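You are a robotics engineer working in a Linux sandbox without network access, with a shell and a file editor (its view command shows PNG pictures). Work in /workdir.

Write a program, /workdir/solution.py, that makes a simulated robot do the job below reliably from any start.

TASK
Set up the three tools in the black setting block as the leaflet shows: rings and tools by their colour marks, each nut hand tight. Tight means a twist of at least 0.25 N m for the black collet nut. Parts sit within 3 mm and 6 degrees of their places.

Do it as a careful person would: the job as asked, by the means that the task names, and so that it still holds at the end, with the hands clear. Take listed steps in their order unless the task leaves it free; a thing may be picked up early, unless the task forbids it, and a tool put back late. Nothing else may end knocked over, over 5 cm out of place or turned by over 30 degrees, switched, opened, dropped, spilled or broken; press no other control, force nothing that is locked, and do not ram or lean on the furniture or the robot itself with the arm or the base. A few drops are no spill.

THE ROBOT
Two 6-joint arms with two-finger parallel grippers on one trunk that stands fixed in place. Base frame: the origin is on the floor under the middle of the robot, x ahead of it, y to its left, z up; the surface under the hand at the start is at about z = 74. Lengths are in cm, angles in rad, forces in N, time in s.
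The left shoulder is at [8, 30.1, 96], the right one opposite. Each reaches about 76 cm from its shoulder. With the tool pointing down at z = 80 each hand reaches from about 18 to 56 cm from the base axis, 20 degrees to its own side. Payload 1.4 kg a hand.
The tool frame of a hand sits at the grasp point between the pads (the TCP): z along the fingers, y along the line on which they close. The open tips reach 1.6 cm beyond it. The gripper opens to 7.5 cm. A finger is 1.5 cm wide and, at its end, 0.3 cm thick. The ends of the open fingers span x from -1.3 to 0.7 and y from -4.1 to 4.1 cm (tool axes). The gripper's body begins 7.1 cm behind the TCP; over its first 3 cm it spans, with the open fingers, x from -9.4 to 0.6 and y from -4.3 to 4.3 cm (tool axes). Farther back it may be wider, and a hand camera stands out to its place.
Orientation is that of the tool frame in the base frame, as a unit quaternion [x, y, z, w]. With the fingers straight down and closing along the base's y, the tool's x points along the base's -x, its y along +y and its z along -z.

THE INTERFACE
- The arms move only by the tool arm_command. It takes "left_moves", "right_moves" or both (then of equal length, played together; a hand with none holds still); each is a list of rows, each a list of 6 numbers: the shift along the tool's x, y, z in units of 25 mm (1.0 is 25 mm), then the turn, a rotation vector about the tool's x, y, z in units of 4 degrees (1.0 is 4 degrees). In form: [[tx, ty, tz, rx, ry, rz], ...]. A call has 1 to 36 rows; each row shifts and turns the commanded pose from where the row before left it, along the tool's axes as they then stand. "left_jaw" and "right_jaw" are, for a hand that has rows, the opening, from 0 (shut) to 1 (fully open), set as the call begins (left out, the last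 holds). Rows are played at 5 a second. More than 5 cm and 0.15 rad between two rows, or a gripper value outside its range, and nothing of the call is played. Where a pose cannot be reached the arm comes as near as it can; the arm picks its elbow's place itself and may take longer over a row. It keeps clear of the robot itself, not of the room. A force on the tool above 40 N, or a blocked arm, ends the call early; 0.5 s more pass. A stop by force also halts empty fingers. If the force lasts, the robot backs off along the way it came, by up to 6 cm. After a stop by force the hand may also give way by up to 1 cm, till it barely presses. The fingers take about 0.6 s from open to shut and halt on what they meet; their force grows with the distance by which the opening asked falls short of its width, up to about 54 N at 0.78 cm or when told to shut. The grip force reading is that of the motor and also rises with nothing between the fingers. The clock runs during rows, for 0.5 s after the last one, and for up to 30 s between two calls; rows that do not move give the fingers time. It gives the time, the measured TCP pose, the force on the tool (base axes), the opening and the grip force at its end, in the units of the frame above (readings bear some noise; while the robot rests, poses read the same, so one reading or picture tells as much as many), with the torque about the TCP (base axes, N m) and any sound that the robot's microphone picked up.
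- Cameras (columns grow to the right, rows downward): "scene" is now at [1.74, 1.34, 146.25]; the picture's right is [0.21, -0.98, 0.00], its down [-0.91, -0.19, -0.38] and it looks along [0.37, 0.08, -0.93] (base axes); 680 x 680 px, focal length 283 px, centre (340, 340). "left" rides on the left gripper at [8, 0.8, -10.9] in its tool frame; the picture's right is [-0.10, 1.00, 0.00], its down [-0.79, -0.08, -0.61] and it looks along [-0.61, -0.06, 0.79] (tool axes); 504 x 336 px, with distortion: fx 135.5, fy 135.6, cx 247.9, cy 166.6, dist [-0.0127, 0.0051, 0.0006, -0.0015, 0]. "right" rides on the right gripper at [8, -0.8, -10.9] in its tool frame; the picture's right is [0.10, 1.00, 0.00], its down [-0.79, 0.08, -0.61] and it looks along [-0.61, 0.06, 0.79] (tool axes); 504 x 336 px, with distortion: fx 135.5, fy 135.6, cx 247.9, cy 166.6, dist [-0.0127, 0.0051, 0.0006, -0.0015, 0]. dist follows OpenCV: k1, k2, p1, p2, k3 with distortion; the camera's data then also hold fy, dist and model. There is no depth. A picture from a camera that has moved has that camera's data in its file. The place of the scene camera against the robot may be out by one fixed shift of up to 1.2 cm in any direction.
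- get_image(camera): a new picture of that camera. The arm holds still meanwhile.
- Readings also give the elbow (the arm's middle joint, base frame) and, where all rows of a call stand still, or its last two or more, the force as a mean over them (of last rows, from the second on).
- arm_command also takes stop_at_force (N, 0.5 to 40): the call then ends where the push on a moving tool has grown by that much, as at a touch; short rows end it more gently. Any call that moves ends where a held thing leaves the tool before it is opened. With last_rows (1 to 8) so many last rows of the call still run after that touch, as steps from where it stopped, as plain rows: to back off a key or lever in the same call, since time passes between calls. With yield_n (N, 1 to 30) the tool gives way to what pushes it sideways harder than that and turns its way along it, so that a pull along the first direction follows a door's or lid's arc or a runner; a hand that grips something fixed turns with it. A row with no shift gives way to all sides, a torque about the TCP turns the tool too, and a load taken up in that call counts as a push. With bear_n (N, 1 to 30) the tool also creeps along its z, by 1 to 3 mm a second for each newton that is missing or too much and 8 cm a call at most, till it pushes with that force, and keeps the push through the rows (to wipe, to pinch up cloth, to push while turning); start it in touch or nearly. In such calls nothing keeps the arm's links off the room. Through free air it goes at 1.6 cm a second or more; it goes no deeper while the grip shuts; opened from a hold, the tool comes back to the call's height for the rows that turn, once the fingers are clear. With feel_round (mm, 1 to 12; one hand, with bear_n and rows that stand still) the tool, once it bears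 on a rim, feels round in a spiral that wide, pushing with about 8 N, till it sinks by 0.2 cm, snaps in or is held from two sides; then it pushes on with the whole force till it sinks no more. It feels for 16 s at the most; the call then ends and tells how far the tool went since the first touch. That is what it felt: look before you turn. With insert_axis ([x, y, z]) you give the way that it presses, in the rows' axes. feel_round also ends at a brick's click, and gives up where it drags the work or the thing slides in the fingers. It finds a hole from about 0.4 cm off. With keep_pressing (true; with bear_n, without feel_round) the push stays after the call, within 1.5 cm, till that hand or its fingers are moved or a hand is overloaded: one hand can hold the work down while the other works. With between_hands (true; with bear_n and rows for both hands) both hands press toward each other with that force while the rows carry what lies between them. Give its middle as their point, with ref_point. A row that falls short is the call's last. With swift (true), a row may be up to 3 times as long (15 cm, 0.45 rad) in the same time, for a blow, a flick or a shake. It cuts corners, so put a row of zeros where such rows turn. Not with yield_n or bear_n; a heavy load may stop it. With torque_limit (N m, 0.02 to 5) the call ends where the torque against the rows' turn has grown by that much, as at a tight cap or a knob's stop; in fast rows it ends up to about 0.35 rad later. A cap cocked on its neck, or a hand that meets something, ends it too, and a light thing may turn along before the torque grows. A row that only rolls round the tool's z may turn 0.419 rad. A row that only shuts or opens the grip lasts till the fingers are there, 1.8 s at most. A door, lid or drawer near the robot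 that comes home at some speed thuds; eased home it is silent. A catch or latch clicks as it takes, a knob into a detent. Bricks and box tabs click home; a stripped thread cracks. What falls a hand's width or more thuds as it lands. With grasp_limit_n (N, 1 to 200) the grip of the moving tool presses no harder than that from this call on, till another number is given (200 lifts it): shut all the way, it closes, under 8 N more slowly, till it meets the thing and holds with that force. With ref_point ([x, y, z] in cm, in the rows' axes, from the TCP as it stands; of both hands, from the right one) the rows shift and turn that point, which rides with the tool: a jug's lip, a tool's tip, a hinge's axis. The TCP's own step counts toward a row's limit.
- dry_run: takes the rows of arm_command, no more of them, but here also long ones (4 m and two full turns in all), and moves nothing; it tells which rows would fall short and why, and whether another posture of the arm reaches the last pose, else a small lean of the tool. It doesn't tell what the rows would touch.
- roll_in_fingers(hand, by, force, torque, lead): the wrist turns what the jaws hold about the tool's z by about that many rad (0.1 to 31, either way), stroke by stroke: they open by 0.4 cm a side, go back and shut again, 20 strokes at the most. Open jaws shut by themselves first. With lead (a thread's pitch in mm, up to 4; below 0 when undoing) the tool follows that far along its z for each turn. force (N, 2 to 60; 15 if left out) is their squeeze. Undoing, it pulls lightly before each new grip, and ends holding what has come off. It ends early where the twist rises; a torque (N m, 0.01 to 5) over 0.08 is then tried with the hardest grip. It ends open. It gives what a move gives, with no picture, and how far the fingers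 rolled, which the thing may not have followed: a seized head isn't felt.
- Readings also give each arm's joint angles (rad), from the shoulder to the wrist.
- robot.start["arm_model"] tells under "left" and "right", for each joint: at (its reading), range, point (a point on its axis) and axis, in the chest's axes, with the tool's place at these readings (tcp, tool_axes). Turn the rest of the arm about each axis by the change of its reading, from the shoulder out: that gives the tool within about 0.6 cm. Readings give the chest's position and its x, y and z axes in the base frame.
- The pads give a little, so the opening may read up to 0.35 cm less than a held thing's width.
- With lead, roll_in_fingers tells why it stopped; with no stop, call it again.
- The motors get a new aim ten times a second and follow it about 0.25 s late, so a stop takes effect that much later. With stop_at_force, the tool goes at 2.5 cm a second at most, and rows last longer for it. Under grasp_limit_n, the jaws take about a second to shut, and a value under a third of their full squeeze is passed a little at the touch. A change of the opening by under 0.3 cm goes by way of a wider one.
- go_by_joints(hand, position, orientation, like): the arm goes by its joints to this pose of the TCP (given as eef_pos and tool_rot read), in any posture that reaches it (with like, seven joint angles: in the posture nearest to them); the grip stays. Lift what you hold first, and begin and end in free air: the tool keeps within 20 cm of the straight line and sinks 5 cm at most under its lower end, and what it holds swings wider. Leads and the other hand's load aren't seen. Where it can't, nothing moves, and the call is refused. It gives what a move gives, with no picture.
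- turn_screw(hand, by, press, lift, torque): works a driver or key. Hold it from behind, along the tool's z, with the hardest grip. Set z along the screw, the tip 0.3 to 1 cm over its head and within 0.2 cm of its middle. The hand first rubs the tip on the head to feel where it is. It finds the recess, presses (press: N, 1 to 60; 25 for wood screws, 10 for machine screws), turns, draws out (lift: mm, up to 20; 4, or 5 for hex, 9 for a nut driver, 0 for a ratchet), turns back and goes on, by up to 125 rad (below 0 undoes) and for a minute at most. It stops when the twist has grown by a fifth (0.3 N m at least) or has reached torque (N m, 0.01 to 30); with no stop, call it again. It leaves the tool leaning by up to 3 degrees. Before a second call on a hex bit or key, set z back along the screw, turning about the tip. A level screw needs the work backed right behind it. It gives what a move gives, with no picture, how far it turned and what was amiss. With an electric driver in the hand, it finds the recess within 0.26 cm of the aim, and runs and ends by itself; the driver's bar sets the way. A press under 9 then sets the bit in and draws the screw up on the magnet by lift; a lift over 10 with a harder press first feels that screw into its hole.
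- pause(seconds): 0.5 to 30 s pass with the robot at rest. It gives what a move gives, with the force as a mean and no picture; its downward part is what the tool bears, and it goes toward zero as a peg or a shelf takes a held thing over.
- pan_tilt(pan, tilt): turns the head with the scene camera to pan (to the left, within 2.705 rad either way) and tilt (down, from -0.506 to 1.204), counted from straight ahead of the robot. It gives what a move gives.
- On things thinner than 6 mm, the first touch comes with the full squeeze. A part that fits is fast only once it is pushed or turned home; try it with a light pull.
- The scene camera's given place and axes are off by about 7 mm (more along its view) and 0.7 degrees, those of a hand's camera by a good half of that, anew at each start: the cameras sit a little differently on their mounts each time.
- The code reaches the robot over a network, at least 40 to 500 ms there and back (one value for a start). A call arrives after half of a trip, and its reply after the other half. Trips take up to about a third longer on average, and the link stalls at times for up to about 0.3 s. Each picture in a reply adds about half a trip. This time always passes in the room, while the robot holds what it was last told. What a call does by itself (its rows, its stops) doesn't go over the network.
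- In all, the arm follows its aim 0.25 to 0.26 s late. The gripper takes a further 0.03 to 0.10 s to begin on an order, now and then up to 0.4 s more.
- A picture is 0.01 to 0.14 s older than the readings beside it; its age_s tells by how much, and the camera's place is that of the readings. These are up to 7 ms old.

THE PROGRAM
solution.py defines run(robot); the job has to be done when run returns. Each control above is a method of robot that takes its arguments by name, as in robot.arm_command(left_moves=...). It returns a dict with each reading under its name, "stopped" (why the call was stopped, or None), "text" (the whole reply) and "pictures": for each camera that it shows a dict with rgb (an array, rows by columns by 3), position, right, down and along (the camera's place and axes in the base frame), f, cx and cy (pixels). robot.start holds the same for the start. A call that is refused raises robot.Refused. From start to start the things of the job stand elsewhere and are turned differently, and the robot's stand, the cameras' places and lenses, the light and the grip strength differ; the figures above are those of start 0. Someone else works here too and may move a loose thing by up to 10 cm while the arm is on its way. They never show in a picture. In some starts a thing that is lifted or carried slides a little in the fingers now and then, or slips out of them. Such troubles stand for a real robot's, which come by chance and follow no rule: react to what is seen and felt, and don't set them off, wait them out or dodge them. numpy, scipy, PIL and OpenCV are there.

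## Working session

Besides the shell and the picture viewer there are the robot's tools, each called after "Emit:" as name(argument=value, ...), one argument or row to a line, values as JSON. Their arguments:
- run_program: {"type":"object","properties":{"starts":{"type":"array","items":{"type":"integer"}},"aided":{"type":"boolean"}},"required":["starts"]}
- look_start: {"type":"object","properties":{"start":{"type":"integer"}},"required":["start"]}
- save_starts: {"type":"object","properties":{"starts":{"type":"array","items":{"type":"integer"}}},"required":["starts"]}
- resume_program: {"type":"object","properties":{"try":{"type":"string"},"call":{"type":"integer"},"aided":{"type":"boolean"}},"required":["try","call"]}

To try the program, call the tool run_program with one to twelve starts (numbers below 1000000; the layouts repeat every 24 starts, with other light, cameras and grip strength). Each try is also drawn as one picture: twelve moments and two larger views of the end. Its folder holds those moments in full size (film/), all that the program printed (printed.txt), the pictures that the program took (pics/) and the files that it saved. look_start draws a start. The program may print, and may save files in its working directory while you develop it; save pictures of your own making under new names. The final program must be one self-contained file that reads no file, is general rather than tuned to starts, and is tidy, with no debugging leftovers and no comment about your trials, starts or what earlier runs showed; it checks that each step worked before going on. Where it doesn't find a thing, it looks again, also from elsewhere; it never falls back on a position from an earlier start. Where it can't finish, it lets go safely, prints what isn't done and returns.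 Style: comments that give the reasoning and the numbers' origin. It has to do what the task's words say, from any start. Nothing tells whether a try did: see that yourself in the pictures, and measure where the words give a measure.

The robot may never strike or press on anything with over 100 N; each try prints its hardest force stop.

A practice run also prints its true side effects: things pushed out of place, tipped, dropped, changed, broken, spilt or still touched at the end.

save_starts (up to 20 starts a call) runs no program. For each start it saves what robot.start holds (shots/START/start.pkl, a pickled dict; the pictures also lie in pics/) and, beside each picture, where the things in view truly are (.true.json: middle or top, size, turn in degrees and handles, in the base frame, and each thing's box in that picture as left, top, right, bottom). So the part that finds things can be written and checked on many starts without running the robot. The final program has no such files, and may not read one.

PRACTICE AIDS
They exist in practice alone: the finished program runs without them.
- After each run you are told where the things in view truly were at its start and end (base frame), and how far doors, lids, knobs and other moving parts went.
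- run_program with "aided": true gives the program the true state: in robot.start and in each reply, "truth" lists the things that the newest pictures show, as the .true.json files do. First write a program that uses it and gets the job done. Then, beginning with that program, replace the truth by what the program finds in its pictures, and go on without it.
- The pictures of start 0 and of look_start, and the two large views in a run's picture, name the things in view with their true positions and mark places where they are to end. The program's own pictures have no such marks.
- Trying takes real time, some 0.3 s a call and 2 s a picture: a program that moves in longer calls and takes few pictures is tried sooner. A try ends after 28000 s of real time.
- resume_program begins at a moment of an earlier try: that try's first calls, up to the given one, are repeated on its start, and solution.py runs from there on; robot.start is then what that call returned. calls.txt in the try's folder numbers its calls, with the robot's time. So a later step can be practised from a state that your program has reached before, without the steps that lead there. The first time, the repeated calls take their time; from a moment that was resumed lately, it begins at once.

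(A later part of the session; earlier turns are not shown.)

View /workdir/tmp/a.png

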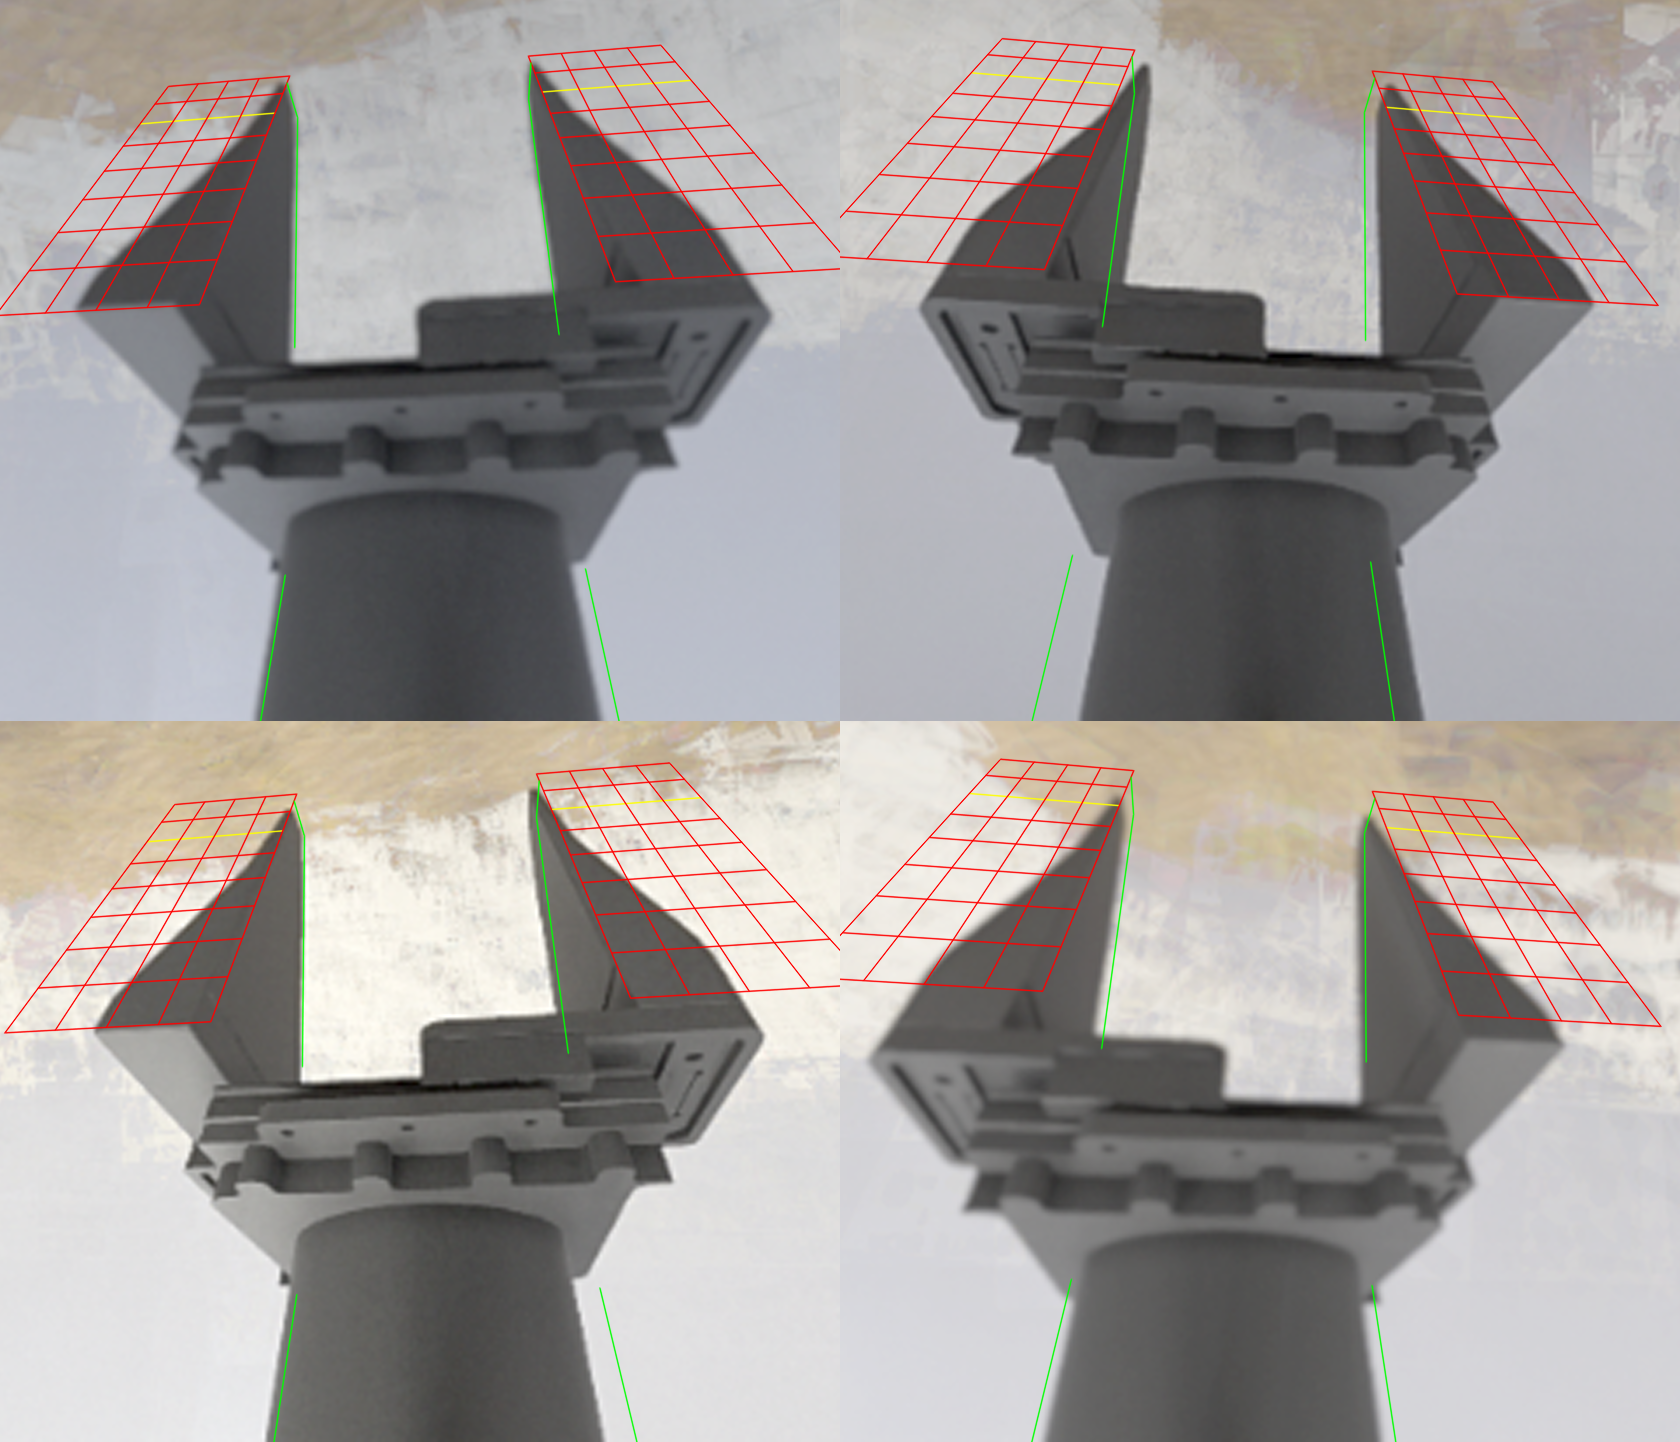

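```bash
cd /workdir; ls; wc -l src/* *.py
```

```text
ba.py
crop.py
kin.py
lib.py
mont.py
pics
runs
shots
solution.py
src
start0
t.py
t2.py
tmp
util.py
  105 src/a_kin.py
  209 src/b_see.py
   18 src/dev_log.py
   30 src/exp1.py
   21 src/exp2.py
  117 ba.py
    4 crop.py
   22 kin.py
    9 lib.py
   10 mont.py
  144 solution.py
   17 t.py
   34 t2.py
   42 util.py
  782 total
```

```bash
cd /workdir; cat src/a_kin.py src/b_see.py src/dev_log.py
```

```text
import numpy as np
import cv2
from scipy.spatial.transform import Rotation

HANDS = ("left", "right")
SIDE = {"left": 1.0, "right": -1.0}
EX, EY, EZ = np.eye(3)
TABLE = 74.0


def rot(v):
    """Rotation matrix of a rotation vector (rad)."""
    return cv2.Rodrigues(np.asarray(v, float))[0]


def rotvec(R):
    return Rotation.from_matrix(R).as_rotvec()


def pose(R, p):
    T = np.eye(4)
    T[:3, :3], T[:3, 3] = R, p
    return T


def inv(T):
    return pose(T[:3, :3].T, -T[:3, :3].T @ T[:3, 3])


def apply(T, P):
    return np.asarray(P, float) @ T[:3, :3].T + T[:3, 3]


def wrap(a, period=2 * np.pi):
    return (a + period / 2) % period - period / 2


def rz(a):
    c, s = np.cos(a), np.sin(a)
    return np.array([[c, -s, 0], [s, c, 0], [0, 0, 1.0]])


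def ry(a):
    c, s = np.cos(a), np.sin(a)
    return np.array([[c, 0, s], [0, 1.0, 0], [-s, 0, c]])


def rx(a):
    c, s = np.cos(a), np.sin(a)
    return np.array([[1.0, 0, 0], [0, c, -s], [0, s, c]])


def attitude(yaw, lean):
    """Tool axes with the closing line level, leaning out by `lean` toward the heading `yaw`."""
    return rz(yaw) @ ry(np.pi - lean)


UPPER, FORE, FORE_RISE = 26.4, np.hypot(24.5, 6.0), np.arctan2(6.0, 24.5)
WRIST, HAND, CRANK = 7.4, 16.63, 4.4
Q_LOW = np.array([-2.583, -1.536, 0.035, -1.536, 0.035, -2.059])
Q_HIGH = np.array([3.019, 2.059, 3.054, 1.536, 3.107, 2.059])


def chain(hand, q):
    """Points and axes of the six joints, and the tool's pose."""
    s = SIDE[hand]
    R1 = rz(-s * q[0])
    p1 = np.array([6.0, 30.0 * s, 96.0])
    p2 = p1 + 2.0 * R1[:, 0]
    p3 = p2 + UPPER * (R1 @ ry(q[1]))[:, 2]
    p4 = p3 + FORE * (R1 @ ry(q[1] + q[2] - np.pi / 2 - FORE_RISE))[:, 0]
    R4 = R1 @ ry(q[1] + q[2] + q[3] - np.pi / 2)
    p5 = p4 + WRIST * R4[:, 0]
    R5 = R4 @ rz(s * (q[4] - np.pi / 2))
    R = R5 @ rx(-s * q[5]) @ ry(np.pi / 2)
    tcp = p5 + HAND * R[:, 2] + CRANK * R[:, 0]
    points = np.array([p1, p2, p3, p4, p5, p5])
    axes = np.array([-s * EZ, R1[:, 1], R1[:, 1], R1[:, 1], s * R4[:, 2], -s * R5[:, 0]])
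    return points, axes, pose(R, tcp)


def forward(hand, q):
    return chain(hand, q)[2]


def inverse(hand, T):
    """Joint angles for a tool pose (elbow up), or None beyond the arm's length."""
    s = SIDE[hand]
    R = T[:3, :3]
    w = T[:3, 3] - HAND * R[:, 2] - CRANK * R[:, 0] - [6.0, 30.0 * s, 96.0]
    heading = np.arctan2(w[1], w[0])
    L = rz(-heading) @ R
    swing = np.arcsin(np.clip(L[1, 2], -1, 1))
    pitch = np.arctan2(-L[2, 2], L[0, 2])
    r = np.hypot(w[0], w[1]) - 2.0 - WRIST * np.cos(pitch)
    h = w[2] + WRIST * np.sin(pitch)
    c = (r * r + h * h - UPPER ** 2 - FORE ** 2) / (2 * UPPER * FORE)
    if abs(c) > 1:
        return None
    bend = np.arccos(c)
    q1 = np.arctan2(r, h) - np.arctan2(FORE * np.sin(bend), UPPER + FORE * c)
    q2 = bend + FORE_RISE
    X = (ry(pitch) @ rz(swing)).T @ L @ ry(-np.pi / 2)
    return np.array([-s * heading, q1, q2, wrap(pitch + np.pi / 2 - q1 - q2),
                     np.pi / 2 + s * swing, -s * np.arctan2(X[2, 1], X[1, 1])])


# ---------------------------------------------------------------------------------------------
# Pictures, and fitting outlines to their edges

WOOD = np.array([1.24, 1.0, 0.74], np.float32)   # every picture is balanced to give the bench this colour
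DARK, BRIGHT = (-1, -1, -1), (1, 1, 1)


class Shot:
    """One picture with its camera. `C` is the camera's pose (axes: right, down, along)."""

    def __init__(self, picture):
        self.C = pose(np.array([picture[k] for k in ("right", "down", "along")]).T, picture["position"])
        self.focal = np.array([picture["f"], picture.get("fy", picture["f"])])
        self.centre = np.array([picture["cx"], picture["cy"]]) - 0.5    # pixel middles lie at whole numbers
        self.dist = picture.get("dist")
        self.image = cv2.GaussianBlur(np.asarray(picture["rgb"], np.float32), (0, 0), 0.6)
        self.clear = np.ones(self.image.shape[:2], bool)                # False where the robot hides the room
        self.softened = {}

    def balance(self):
        """Take out the camera's brightness and colour cast, by the wood that fills most of the bench."""
        x, y = np.meshgrid(np.arange(28.0, 76.0, 1.5), np.arange(-60.0, 60.0, 1.5))
        P = np.c_[x.ravel(), y.ravel(), np.full(x.size, TABLE)]
        rgb = self.sample(self.project(P[self.sees(P)])) if self.sees(P).any() else np.zeros((0, 3))
        wood = rgb[(rgb[:, 0] > 1.25 * rgb[:, 2]) & (rgb[:, 0] < 2.6 * rgb[:, 2]) & (rgb[:, 1] > 25)]
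        level = np.median(wood, axis=0) if len(wood) > 30 else self.image.mean() * WOOD
        self.image *= (WOOD / level).astype(np.float32)

    def project(self, P, C=None):
        C = self.C if C is None else C
        X = (np.asarray(P, float) - C[:3, 3]) @ C[:3, :3]
        z = np.maximum(X[..., 2], 1e-2)
        x, y = X[..., 0] / z, X[..., 1] / z
        if self.dist is not None:
            k1, k2, p1, p2 = self.dist[:4]
            r2 = np.minimum(x * x + y * y, 6.0)
            g = 1 + k1 * r2 + k2 * r2 * r2
            x, y = (x * g + 2 * p1 * x * y + p2 * (r2 + 2 * np.minimum(x * x, 6.0)),
                    y * g + 2 * p2 * x * y + p1 * (r2 + 2 * np.minimum(y * y, 6.0)))
        return np.stack([x, y], axis=-1) * self.focal + self.centre

    def open_at(self, uv, margin=3):
        h, w = self.clear.shape
        u, v = uv[..., 0], uv[..., 1]
        inside = (u > margin) & (u < w - 1 - margin) & (v > margin) & (v < h - 1 - margin)
        return inside & self.clear[np.clip(v, 0, h - 1).astype(int), np.clip(u, 0, w - 1).astype(int)]

    def sees(self, P, C=None):
        C = self.C if C is None else C
        return self.open_at(self.project(P, C)) & ((P - C[:3, 3]) @ C[:3, 2] > 1.0)

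    def sample(self, uv, blur=0):
        if blur and blur not in self.softened:
            self.softened[blur] = cv2.GaussianBlur(self.image, (0, 0), blur)
        flat = np.clip(uv, -9.0, 999.0).astype(np.float32).reshape(-1, 2)
        n, width = len(flat), 1000                                      # remap takes maps of limited size only
        grid = np.concatenate([flat, np.zeros((width - n % width, 2), np.float32)]).reshape(-1, width, 2)
        out = cv2.remap(self.softened[blur] if blur else self.image, grid, None, cv2.INTER_LINEAR,
                        borderMode=cv2.BORDER_REPLICATE)
        return out.reshape(-1, 3)[:n].reshape(uv.shape[:-1] + (3,))


class Outline:
    """Points on the edges of a model, each with the edge's direction, the way out of the thing, and
    the colour by which the thing differs from what lies beyond (zero: either way round)."""

    def __init__(self):
        self.P, self.along, self.out, self.step = (np.zeros((0, 3)) for _ in range(4))

    def add(self, P, along, out, step):
        step = np.asarray(step, float)
        step = step / np.maximum(np.linalg.norm(step, axis=-1, keepdims=True), 1e-9)
        for name, value in zip(("P", "along", "out", "step"), (P, along, out, step)):
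            setattr(self, name, np.vstack([getattr(self, name), np.broadcast_to(value, np.shape(P))]))

    def line(self, a, b, n, out, step):
        a, b = np.array(a, float), np.array(b, float)
        share = 0.07 + 0.86 * (np.arange(n) + 0.5) / n                  # corners are blurred: keep off them
        self.add(a + np.outer(share, b - a), (b - a) / np.linalg.norm(b - a), out, step)

    def keep(self, mask):
        self.P, self.along, self.out, self.step = self.P[mask], self.along[mask], self.out[mask], self.step[mask]
        return self

    def placed(self, T):
        other = Outline()
        other.add(apply(T, self.P), self.along @ T[:3, :3].T, self.out @ T[:3, :3].T, self.step)
        return other

    def drawn(self, shot, C=None):
        """Pixel, outward normal and visibility of each point."""
        uv = shot.project(self.P, C)
        t = shot.project(self.P + 0.05 * self.along, C) - uv
        normal = t[:, ::-1] * [-1, 1] / (np.linalg.norm(t, axis=1, keepdims=True) + 1e-9)
        outward = ((shot.project(self.P + 0.05 * self.out, C) - uv) * normal).sum(axis=1)
        return uv, normal * np.where(outward < 0, -1, 1)[:, None], shot.sees(self.P, C)

    def contrast(self, difference):
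        """How well colour differences across the edges (points on the first axis) agree with the model."""
        step = self.step.reshape((len(self.P),) + (1,) * (difference.ndim - 2) + (3,))
        return np.where(step.any(axis=-1), (difference * step).sum(axis=-1), np.linalg.norm(difference, axis=-1))

    def match(self, shot, C, reach):
        """The strongest fitting edge within `reach` px across each point: indices, pixels, normals."""
        uv, normal, ok = self.drawn(shot, C)
        offsets = np.arange(-reach - 1, reach + 1.01, 0.5)
        across = uv[:, None] + offsets[:, None] * normal[:, None]
        side = 0.8 * (normal[:, ::-1] * [-1, 1])[:, None]
        profile = (shot.sample(across - side) + shot.sample(across) + shot.sample(across + side)) / 3
        g, offsets = self.contrast(profile[:, :-2] - profile[:, 2:]), offsets[1:-1]
        best = np.argmax((g * (1 - 0.3 * (offsets / reach) ** 2))[:, 1:-1], axis=1) + 1
        a, b, c = (g[np.arange(len(g)), best + k] for k in (-1, 0, 1))
        shift = offsets[best] + 0.25 * (a - c) / np.minimum(a - 2 * b + c, -1e-6)
        ok &= (b > 0.03) & (b >= a) & (b >= c)                          # 0.03 is about twice the grain
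        return np.nonzero(ok)[0], (uv + shift[:, None] * normal)[ok], normal[ok]


def robust_fit(residuals, x, mean, information, scale, sigma=0.7, rounds=3):
    """Gauss-Newton on pixel residuals with Cauchy weights and a Gaussian prior. Neighbouring edge points
    err together, so `sigma` is set well above the 0.25 px by which they scatter."""
    for _ in range(rounds):
        r = residuals(x)
        J = np.array([(residuals(x + 1e-4 * e) - r) / 1e-4 for e in np.eye(len(x))]).T
        weight = 1 / (1 + (r / scale) ** 2) / sigma ** 2
        H = J.T @ (J * weight[:, None]) + information
        x = x - np.linalg.solve(H, J.T @ (weight * r) + information @ (x - mean))
    return x, np.linalg.inv(H), residuals(x)


def nudged(C, x):
    """The pose turned about its own origin by x[:3] and shifted by x[3:], both in the outer frame."""
    return pose(rot(x[:3]) @ C[:3, :3], C[:3, 3] + x[3:])


def fit_camera(shot, outline, C0, covariance):
    """Fit a camera's pose to an outline, from the belief C0 with that covariance.
    Returns the nudge, its covariance, and the share of the visible points that lie on an edge."""
    information = np.linalg.inv(covariance)
    uv, normal, visible = outline.drawn(shot, C0)
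    if visible.sum() < 12:
        return np.zeros(6), covariance, 0.0

    def refine(x, reaches):
        for reach in reaches:
            index, found, n = outline.match(shot, nudged(C0, x), reach)
            x, cov, r = robust_fit(
                lambda v: ((shot.project(outline.P[index], nudged(C0, v)) - found) * n).sum(axis=1),
                x, np.zeros(6), information, reach / 4)
        return x, cov, (np.abs(r) < 0.8).sum() / max(shot.sees(outline.P, nudged(C0, x)).sum(), 12)

    draws = np.random.default_rng(0).standard_normal((1500, 6)) @ np.linalg.cholesky(covariance).T
    spread = np.mean([np.median(np.abs(shot.project(outline.P[visible], nudged(C0, x)) - uv[visible]))
                      for x in draws[:10]])
    if spread < 1.0:
        return refine(np.zeros(6), (4, 2, 2))
    # Too unsure for a local search: score poses drawn from the belief on a blurred picture first.
    scores = []
    for x in draws:
        p = shot.project(outline.P, nudged(C0, x))
        g = outline.contrast(shot.sample(p - 2.5 * normal, 2.0) - shot.sample(p + 2.5 * normal, 2.0))
        scores.append(np.clip(g, -0.2, 0.2)[shot.open_at(p)].sum())
    starts = [np.zeros(6)] + list(draws[np.argsort(scores)[-5:]])
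    return max((refine(x, (7, 4, 3, 2, 2)) for x in starts), key=lambda fit: fit[2])


# The setting block and the bench round it, measured in hand-camera pictures. Origin: on the bench
# under the middle bore. The block is bolted down with its length along y, the red place on the left.
COLOURS = ("red", "yellow", "green")
BORE_Y = {"red": 10.0, "yellow": 0.0, "green": -10.0}
BLOCK_TOP = 4.0
PAINT = {"red": (0.85, 0.35, 0.35), "yellow": (0.75, 0.65, 0.1), "green": (0.3, 0.85, 0.4)}


def ring_of(n):
    angle = np.linspace(0, 2 * np.pi, n, endpoint=False)
    return np.c_[np.cos(angle), np.sin(angle), np.zeros(n)]


def bench_outline(origin, eye, empty=COLOURS):
    """The fixed edges that a camera at `eye` can see; `empty` names the bores that hold nothing."""
    x, y, z = eye - origin
    o = Outline()
    for colour, m in BORE_Y.items():
        if x < -6.0:
            for s in (1, -1):
                o.line((-4.13, m + 2.57 * s, 1.2), (-4.13, m + 2.57 * s, 3.66), 4, s * EY, PAINT[colour])
            for h, s in ((1.2, -1), (3.66, 1)):
                o.line((-4.13, m - 2.57, h), (-4.13, m + 2.57, h), 7, s * EZ, PAINT[colour])
        if colour in empty:
            u = ring_of(20)
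            u = u[np.abs(u[:, 0]) < 0.75]                               # the rest lies behind the lugs
            o.add(2.37 * u + (0, m, BLOCK_TOP), np.cross(EZ, u), u, DARK)
    if x < 3.9:
        for a, b in ((-14, -12), (-7.5, -2.5), (2.5, 7.5), (12, 14)):
            o.line((3.91, a, 4.04), (3.91, b, 4.04), 4, EX + EZ, DARK)
    if x < -4.8:
        o.line((-4.81, -16.4, 0), (-4.81, 16.4, 0), 30, -EX - EZ, DARK)
    for s in (1, -1):
        if y * s > 16.4:
            o.line((-4.8, 16.41 * s, 0), (4.8, 16.41 * s, 0), 8, s * EY, DARK)
        if 14.5 - y * s > 0.9 * (z - BLOCK_TOP):
            o.line((-0.8, 14.48 * s, 4.04), (3.9, 14.48 * s, 4.04), 6, s * EY + EZ, DARK)
        for tape in (40.89, -40.99):                                    # the yellow tapes, 1.9 cm wide
            o.line((-22, tape + 0.96 * s, 0), (30, tape + 0.96 * s, 0), 24, s * EY, (0.1, 0.25, -1))
    if x > -23.5:
        o.line((-24.54, -70, 0), (-24.54, 70, 0), 50, -EX, (1, 0.5, -0.3))   # the bench's front edge
    return o.placed(pose(np.eye(3), origin))

import pickle as _pk, time as _tm
class Rec:
    """development only: records every call"""
    def __init__(s, robot):
        s._r = robot; s.start = robot.start; s.Refused = robot.Refused; s.n = 0
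        s._f = open('log.pkl', 'wb'); s._put('start', {}, robot.start)
    def _put(s, name, k, r):
        r = dict(r); r.pop('text', None) if name in ('get_image',) else None
        r['pictures'] = {c: {a: b for a, b in p.items() if a != 'rgb'} for c, p in r.get('pictures', {}).items()}
        _pk.dump((s.n, name, k, r), s._f); s._f.flush()
    def note(s, **k):
        _pk.dump((s.n, 'note', k, {}), s._f); s._f.flush()
    def __getattr__(s, name):
        def f(**k):
            s.n += 1
            r = getattr(s._r, name)(**k); s._put(name, k, r); return r
        return f
```

```bash
cd /workdir; cat util.py lib.py ba.py; cat src/exp2.py
```

```text
import pickle,json,glob,os,sys
exec(open('/workdir/src/a_kin.py').read())
np.set_printoptions(precision=3,suppress=True,linewidth=170)
def load(run):
    out=[]
    with open(f'/workdir/runs/{run}/log.pkl','rb') as f:
        while True:
            try: out.append(pickle.load(f))
            except EOFError: break
    return out
def Tof(r,h): return pose(Rotation.from_quat(r[h+'_tool_rot']).as_matrix(),r[h+'_eef_pos'])
def qof(r,h): return np.delete(r[h+'_joint angles'],2)
def img(run,n,c): return cv2.imread(f'/workdir/runs/{run}/pics/{n:03d}_{c}.png')
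def shots(run):
    L=load(run); out=[]; last=None; truth=None
    files={c:sorted(glob.glob(f'/workdir/runs/{run}/pics/*_{c}.png'),key=lambda f:int(os.path.basename(f).split('_')[0])) for c in ('left','right','scene')}
    for n,name,k,r in L:
        if 'left_eef_pos' in r: last=r
        if r.get('truth'): truth=r['truth']
        for c,p in r.get('pictures',{}).items():
            d=dict(p,n=n,cam=c,run=run,truth=truth,last=last); d['file']=files[c].pop(0); d['bgr']=cv2.imread(d['file'])
            d['C']=pose(np.array([p['right'],p['down'],p['along']]).T,p['position'])
            if c!='scene': d['T']=Tof(last,c); d['q']=qof(last,c)
            out.append(d)
    return out
def proj(s,P,C=None):
    C=s['C'] if C is None else C
    X=(np.asarray(P,float)-C[:3,3])@C[:3,:3]; z=np.maximum(X[...,2],1e-3); x=X[...,0]/z; y=X[...,1]/z
    if 'dist' in s:
        k1,k2,p1,p2,_=s['dist']; r2=np.minimum(x*x+y*y,8); g=1+k1*r2+k2*r2*r2
        x,y=x*g+2*p1*x*y+p2*(r2+2*x*x),y*g+p1*(r2+2*y*y)+2*p2*x*y
    return np.stack([s['cx']+s['f']*x,s['cy']+s.get('fy',s['f'])*y],-1)
def circ(c,r,z,n=40):
    a=np.linspace(0,2*np.pi,n); return np.c_[c[0]+r*np.cos(a),c[1]+r*np.sin(a),np.full(n,z)]
def draw(im,uv,S,col=(255,0,255),off=0.5):
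    cv2.polylines(im,[np.clip(((uv+off)*S-.5)*16,-1e6,1e6).astype('i4')],False,col,1,cv2.LINE_AA,4)
def mont(ims,cols,name='tmp/a.png'):
    H=max(i.shape[0] for i in ims);W=max(i.shape[1] for i in ims)
    ims=[cv2.copyMakeBorder(i,0,H-i.shape[0],0,W-i.shape[1],0) for i in ims]
    while len(ims)%cols: ims.append(np.zeros_like(ims[0]))
    cv2.imwrite('/workdir/'+name,np.vstack([np.hstack(ims[i:i+cols]) for i in range(0,len(ims),cols)]))
def gam(im,g=.7): return (255*(im/255.)**g).astype('u1')
from util import *
exec(open('/workdir/src/b_see.py').read())
def mkshot(s):
    d=dict(s); d['rgb']=s['bgr'][...,::-1]; sh=Shot(d); return sh
def show(sh,o,C=None,Z=3,col=(255,0,255),im=None):
    if im is None: im=cv2.resize(gam(np.clip(sh.image[...,::-1]*110,0,255)),None,fx=Z,fy=Z,interpolation=cv2.INTER_CUBIC)
    uv,n,ok=o.drawn(sh,C); t=n[:,::-1]*[-1,1]*.6
    for u,t in zip(uv[ok],t[ok]): draw(im,np.array([u-t,u+t]),Z,col)
    return im
from util import *
from scipy.optimize import least_squares
from scipy.ndimage import map_coordinates
import scipy.sparse as sp
P0=dict(bx=49,by=18.1,yaw=0,pitch=9.6,top=4.0,hw=3.9,hl=14.,pw=4.7,pl=16.,pt=.5,ml=2.5,m0=1.2,m1=3.4,mx=.05,br=2.4,ll=1.4,l0=2.7,l1=3.4,lh=.6,t1=40,t2=-39,tw=.75,fe=-25,ringr=2.65,ringh=1.35,nutr=2.1,nuth=2.2)
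COL=dict(red=(.85,.35,.35),yellow=(.75,.65,.1),green=(.3,.85,.4))
def seg(a,b,n,out,w,vis=None):
    a=np.array(a,float);b=np.array(b,float);t=(np.arange(n)+.5)/n*.86+.07
    return a+np.outer(t,b-a),np.tile((b-a)/np.linalg.norm(b-a),(n,1)),np.tile(np.array(out,float),(n,1)),np.tile(np.array(w,float)/np.linalg.norm(w),(n,1)),np.full(n,vis is None or bool(vis))
def model(p,cam,truth):
    """points, tangents, outward dirs, colour step, visible"""
    c=(cam-[p['bx'],p['by'],74])@rz(p['yaw']); F=[]; D=(-1,-1,-1); B=(1,1,1)
    for k,col in zip((1,0,-1),COL.values()):
        y=k*p['pitch']; x=-p['hw']-p['mx']; v=c[0]<x-2
        for sg in(1,-1):
            F.append(seg((x,y+sg*p['ml'],p['m0']),(x,y+sg*p['ml'],p['m1']),4,(0,sg,0),col,v))
        F.append(seg((x,y-p['ml'],p['m0']),(x,y+p['ml'],p['m0']),7,(0,0,-1),col,v))
        F.append(seg((x,y-p['ml'],p['m1']),(x,y+p['ml'],p['m1']),7,(0,0,1),col,v))
        a=np.linspace(0,2*np.pi,20,endpoint=False); u=np.c_[np.cos(a),np.sin(a),0*a]
        F.append((u*p['br']+[0,y,p['top']],np.c_[-u[:,1],u[:,0],0*a],u,np.tile(-np.ones(3)/3**.5,(20,1)),(np.abs(u[:,0])<.75)))
        z=p['top']; zz=z+p['lh']
        F.append(seg((-p['l1'],y-p['ll'],z),(-p['l1'],y+p['ll'],z),4,(-1,0,-1),B,v))
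        F.append(seg((-p['l0'],y-p['ll'],zz),(-p['l0'],y+p['ll'],zz),4,(1,0,1),B,v))
        F.append(seg((p['l0'],y-p['ll'],z),(p['l0'],y+p['ll'],z),4,(-1,0,-1),B,v))
        for sg in(1,-1):
            far=(c[1]-y)*sg<p['ll']
            F.append(seg((-p['l1'],y+sg*p['ll'],zz if far else z),(-p['l0'],y+sg*p['ll'],zz if far else z),1,(0,sg,0),B,v))
    for y0,y1 in((-13,-11.5),(-7.5,-2),(2,7.5),(11.5,13)):
        F.append(seg((p['hw'],y0,p['top']),(p['hw'],y1,p['top']),5,(1,0,1),D,c[0]<p['hw']))
    F.append(seg((-p['pw'],-p['pl'],0),(-p['pw'],p['pl'],0),30,(-1,0,-1),D,c[0]<-p['pw']))
    for sg in(1,-1):
        near=c[1]*sg>p['pl']
        F.append(seg((-p['pw'],sg*p['pl'],0),(p['pw'],sg*p['pl'],0),8,(0,sg,0),D,near))
        F.append(seg((-p['hw']*.2,sg*p['hl'],p['top']),(p['hw'],sg*p['hl'],p['top']),6,(0,sg,1),D,(p['hl']-c[1]*sg)/(c[2]-p['top'])>.9))
    for t in(p['t1'],p['t2']):
        for sg in(1,-1): F.append(seg((-22,t+sg*p['tw'],0),(30,t+sg*p['tw'],0),30,(0,sg,0),(.1,.25,-1)))
    F.append(seg((p['fe'],-70,0),(p['fe'],70,0),60,(-1,0,0),(1,.5,-.3),c[0]>p['fe']+1))
    Rb=rz(p['yaw']); F=[(P@Rb.T+[p['bx'],p['by'],74],t@Rb.T,o@Rb.T,w,v) for P,t,o,w,v in F]
    for t in truth:
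        if 'marker' in t['name']: r,h=p['ringr'],p['ringh']; w=dict(red=(.1,-1,-.6),yellow=(.1,.2,-1),green=(-1,0,-.3))[t['name'].split()[0]]
        elif 'nut' in t['name']: r,h,w=p['nutr'],p['nuth'],D
        else: continue
        a=np.linspace(0,2*np.pi,24,endpoint=False); u=np.c_[np.cos(a),np.sin(a),0*a]
        P=u*r+[*t['centre'][:2],74]; face=((cam-P)*u).sum(1); P[face<0,2]+=h
        F.append((P,np.c_[-u[:,1],u[:,0],0*a],u,np.tile(np.array(w,float)/np.linalg.norm(w),(24,1)),np.abs(face)>1))
    return [np.concatenate(x) for x in zip(*F)]
def prep(s):
    I=s['bgr'][...,::-1].astype('f4')
    r,g,b=I[...,0],I[...,1],I[...,2]; wood=(r>b*1.3)&(g>b*1.12)&(r>g*1.1)&(r<g*1.5)&(r>50)&(b>.4*r)
    s['I']=cv2.GaussianBlur(I/np.median(I[wood],0).mean().astype('f4'),(0,0),.6)
    m=np.ones(I.shape[:2],bool)
    if s['cam']!='scene':
        mm=np.zeros(I.shape[:2],'u1'); o=0
        cv2.fillPoly(mm,[np.array([(205,143),(222,150),(224,200),(275,200),(275,143),(292,143),(362,205),(362,336),(138,336),(138,205)])],1); m=mm==0
    s['mask']=m
def samp(I,uv): return cv2.remap(I,uv[...,0].astype('f4'),uv[...,1].astype('f4'),cv2.INTER_LINEAR,borderMode=cv2.BORDER_REPLICATE)
OFF=-.5
def pr(s,P,C): return proj(s,P,C)+OFF
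def geom(s,M,C):
    P,t,o,w,v=M; uv=pr(s,P,C); tt=pr(s,P+.05*t,C)-uv; tt/=np.linalg.norm(tt,axis=1)[:,None]+1e-9
    n=np.c_[-tt[:,1],tt[:,0]]; n*=np.sign(((pr(s,P+.05*o,C)-uv)*n).sum(1))[:,None]
    H,W=s['mask'].shape; X=(P-C[:3,3])@C[:3,:3]
    ok=v&(X[:,2]>1)&(np.hypot(X[:,0],X[:,1])<2.4*X[:,2])&(uv[:,0]>4)&(uv[:,0]<W-5)&(uv[:,1]>4)&(uv[:,1]<H-5)
    ok[ok]=s['mask'][uv[ok,1].astype(int),uv[ok,0].astype(int)]
    return uv,n,tt,ok
def search(s,M,C,L):
    uv,n,tt,ok=geom(s,M,C); st=np.arange(-L-1,L+1.01,.5); w=M[3]
    pts=uv[:,None]+st[None,:,None]*n[:,None]
    prof=sum(samp(s['I'],pts+k*tt[:,None]) for k in(-.8,0,.8))/3
    prof=(prof*w[:,None]).sum(2); g=prof[:,:-2]-prof[:,2:]; st=st[1:-1]
    i=np.argmax(g[:,1:-1]*(1-.3*(st[1:-1]/L)**2),1)+1; k=np.arange(len(i)); a,b,c=g[k,i-1],g[k,i],g[k,i+1]
    d=st[i]+.25*(a-c)/np.minimum(a-2*b+c,-1e-6)
    ok&=(b>.025)&(b>=a)&(b>=c)
    return np.nonzero(ok)[0],(uv+d[:,None]*n)[ok],n[ok]
def move(C,x): return pose(rot(x[:3])@C[:3,:3],C[:3,3]+x[3:])
def fitpose(s,p,truth,C,Ls=(8,5,3,2,2)):
    for L in Ls:
        M=model(p,C[:3,3],truth); i,uv,n=search(s,M,C,L)
        def res(x):
            D=move(C,x); return np.r_[((pr(s,M[0][i],D)-uv)*n).sum(1),rotvec(D[:3,:3]@s['C'][:3,:3].T)/.15,(D[:3,3]-s['C'][:3,3])/2]
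        r=least_squares(res,np.zeros(6),loss='cauchy',f_scale=L/4,x_scale=[.01]*3+[.2]*3,max_nfev=8); C=move(C,r.x)
    return C,(np.abs(r.fun[:-6])<.8).sum()
def coarse(s,p,truth,C0):
    M=model(p,C0[:3,3],truth); Ib=cv2.GaussianBlur(s['I'],(0,0),2.5); sc=[]
    g=np.radians(np.arange(-7,7.1,1.75))
    for a in g:
      for b in g:
        for c in g:
            C=move(C0,np.array([a,b,c,0,0,0])); uv,n,tt,ok=geom(s,M,C)
            d=((samp(Ib,(uv-3*n)[None])-samp(Ib,(uv+3*n)[None]))[0]*M[3]).sum(1)
            sc.append((np.clip(d[ok],-.2,.2).sum(),C))
    sc.sort(key=lambda x:-x[0])
    return max((fitpose(s,p,truth,C) for _,C in sc[:4]),key=lambda x:x[1])[0]
def bundle(S,p,truth,free,L):
    obs=[search(s,model(p,s['E'][:3,3],truth),s['E'],L) for s in S]
    for it in range(3):
        n=len(free)+6*len(S); H=np.zeros((n,n)); g=np.zeros(n); allr=[]
        for k,(s,(i,uv,nn)) in enumerate(zip(S,obs)):
            cam=s['E'][:3,3]; P=model(p,cam,truth)[0][i]; f=lambda P,C:((pr(s,P,C)-uv)*nn).sum(1)
            r=f(P,s['E']); J=[(f(model(dict(p,**{a:p[a]+1e-4}),cam,truth)[0][i],s['E'])-r)/1e-4 for a in free]
            J+=[(f(P,move(s['E'],e*1e-5))-r)/1e-5 for e in np.eye(6)]; J=np.clip(np.array(J).T,-2000,2000)
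            w=1/(1+(r/(L/5))**2); idx=np.r_[:len(free),len(free)+6*k+np.arange(6)]
            Hk=J.T@(J*w[:,None]); H[np.ix_(idx,idx)]+=Hk; g[idx]+=J.T@(w*r); allr.append(r); s['H']=Hk[-6:,-6:]
        H+=np.diag(np.r_[np.full(len(free),2.),np.tile([100]*3+[.5]*3,len(S))]); x=-np.linalg.solve(H,g)
        for a,d in zip(free,x): p[a]+=d
        for k,s in enumerate(S): s['E']=move(s['E'],x[len(free)+6*k:][:6])
    r=np.concatenate(allr); print('L',L,'n',len(r),'mad %.3f'%np.median(np.abs(r)))
def show(s,p,truth,Z=2):
    im=cv2.resize(gam(s['bgr']),None,fx=Z,fy=Z,interpolation=cv2.INTER_CUBIC); M=model(p,s['E'][:3,3],truth); uv,n,tt,ok=geom(s,M,s['E'])
    for u,t in zip(uv[ok],tt[ok]): draw(im,np.array([u-t,u+t]),Z)
    return im
if __name__=='__main__':
    S=shots('005_start0'); truth=S[0]['truth']; S=S[3:]; p=dict(P0)
    for s in S: prep(s); s['E']=coarse(s,p,truth,s['C'])
    for L in (5,5,4,3,3,2,2): bundle(S,p,truth,list(p),L); print({k:round(float(v),2) for k,v in p.items()})
    pickle.dump((p,[s['E'] for s in S]),open('tmp/ba0.pkl','wb'))
    mont([show(S[i],p,truth)[:400] for i in(2,3,4,10,25,30)],2)
def mkrows(T0,T1,v=3.5,w=7):
    rv=rotvec(T0[:3,:3].T@T1[:3,:3]); d=T1[:3,3]-T0[:3,3]
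    n=int(max(1,np.ceil(np.linalg.norm(d)/v),np.ceil(np.degrees(np.linalg.norm(rv))/w)))
    out=[];R=T0[:3,:3]
    for i in range(n):
        out.append([*(R.T@d/n/2.5),*(np.degrees(rv)/n/4)]); R=R@rot(rv/n)
    return [[float(x) for x in r] for r in out]
def run(robot):
    robot=Rec(robot); s=robot.start
    cmd={h:pose(Rotation.from_quat(s[h+'_tool_rot']).as_matrix(),s[h+'_eef_pos']) for h in HANDS}
    def goT(h,T,**k):
        print(inverse(h,T))
        r=robot.arm_command(**{h+'_moves':mkrows(cmd[h],T)},**k); cmd[h]=T; robot.note(cmd=T,hand=h); print(r['stopped'],r[h+'_eef_pos']); return r
    def go(h,p,yaw,lean,**k): return goT(h,pose(attitude(np.radians(yaw),np.radians(lean)),p),**k)
    go('left',[38,12,90],0,0)
    go('right',[44,-6,108],60,45,right_jaw=0.0); robot.get_image(camera='right')
    go('right',[46,-1,104],50,45); robot.get_image(camera='right')
    go('left',[38,12,90],-90,0,left_jaw=1); robot.get_image(camera='right')
    go('left',[38,12,90],-90,0,left_jaw=0.3); robot.get_image(camera='right')
    go('right',[40,-30,100],0,20)
    go('left',[40,5,108],-90,60,left_jaw=1.0); robot.pan_tilt(pan=0.2,tilt=0.8); robot.get_image(camera='scene')
```

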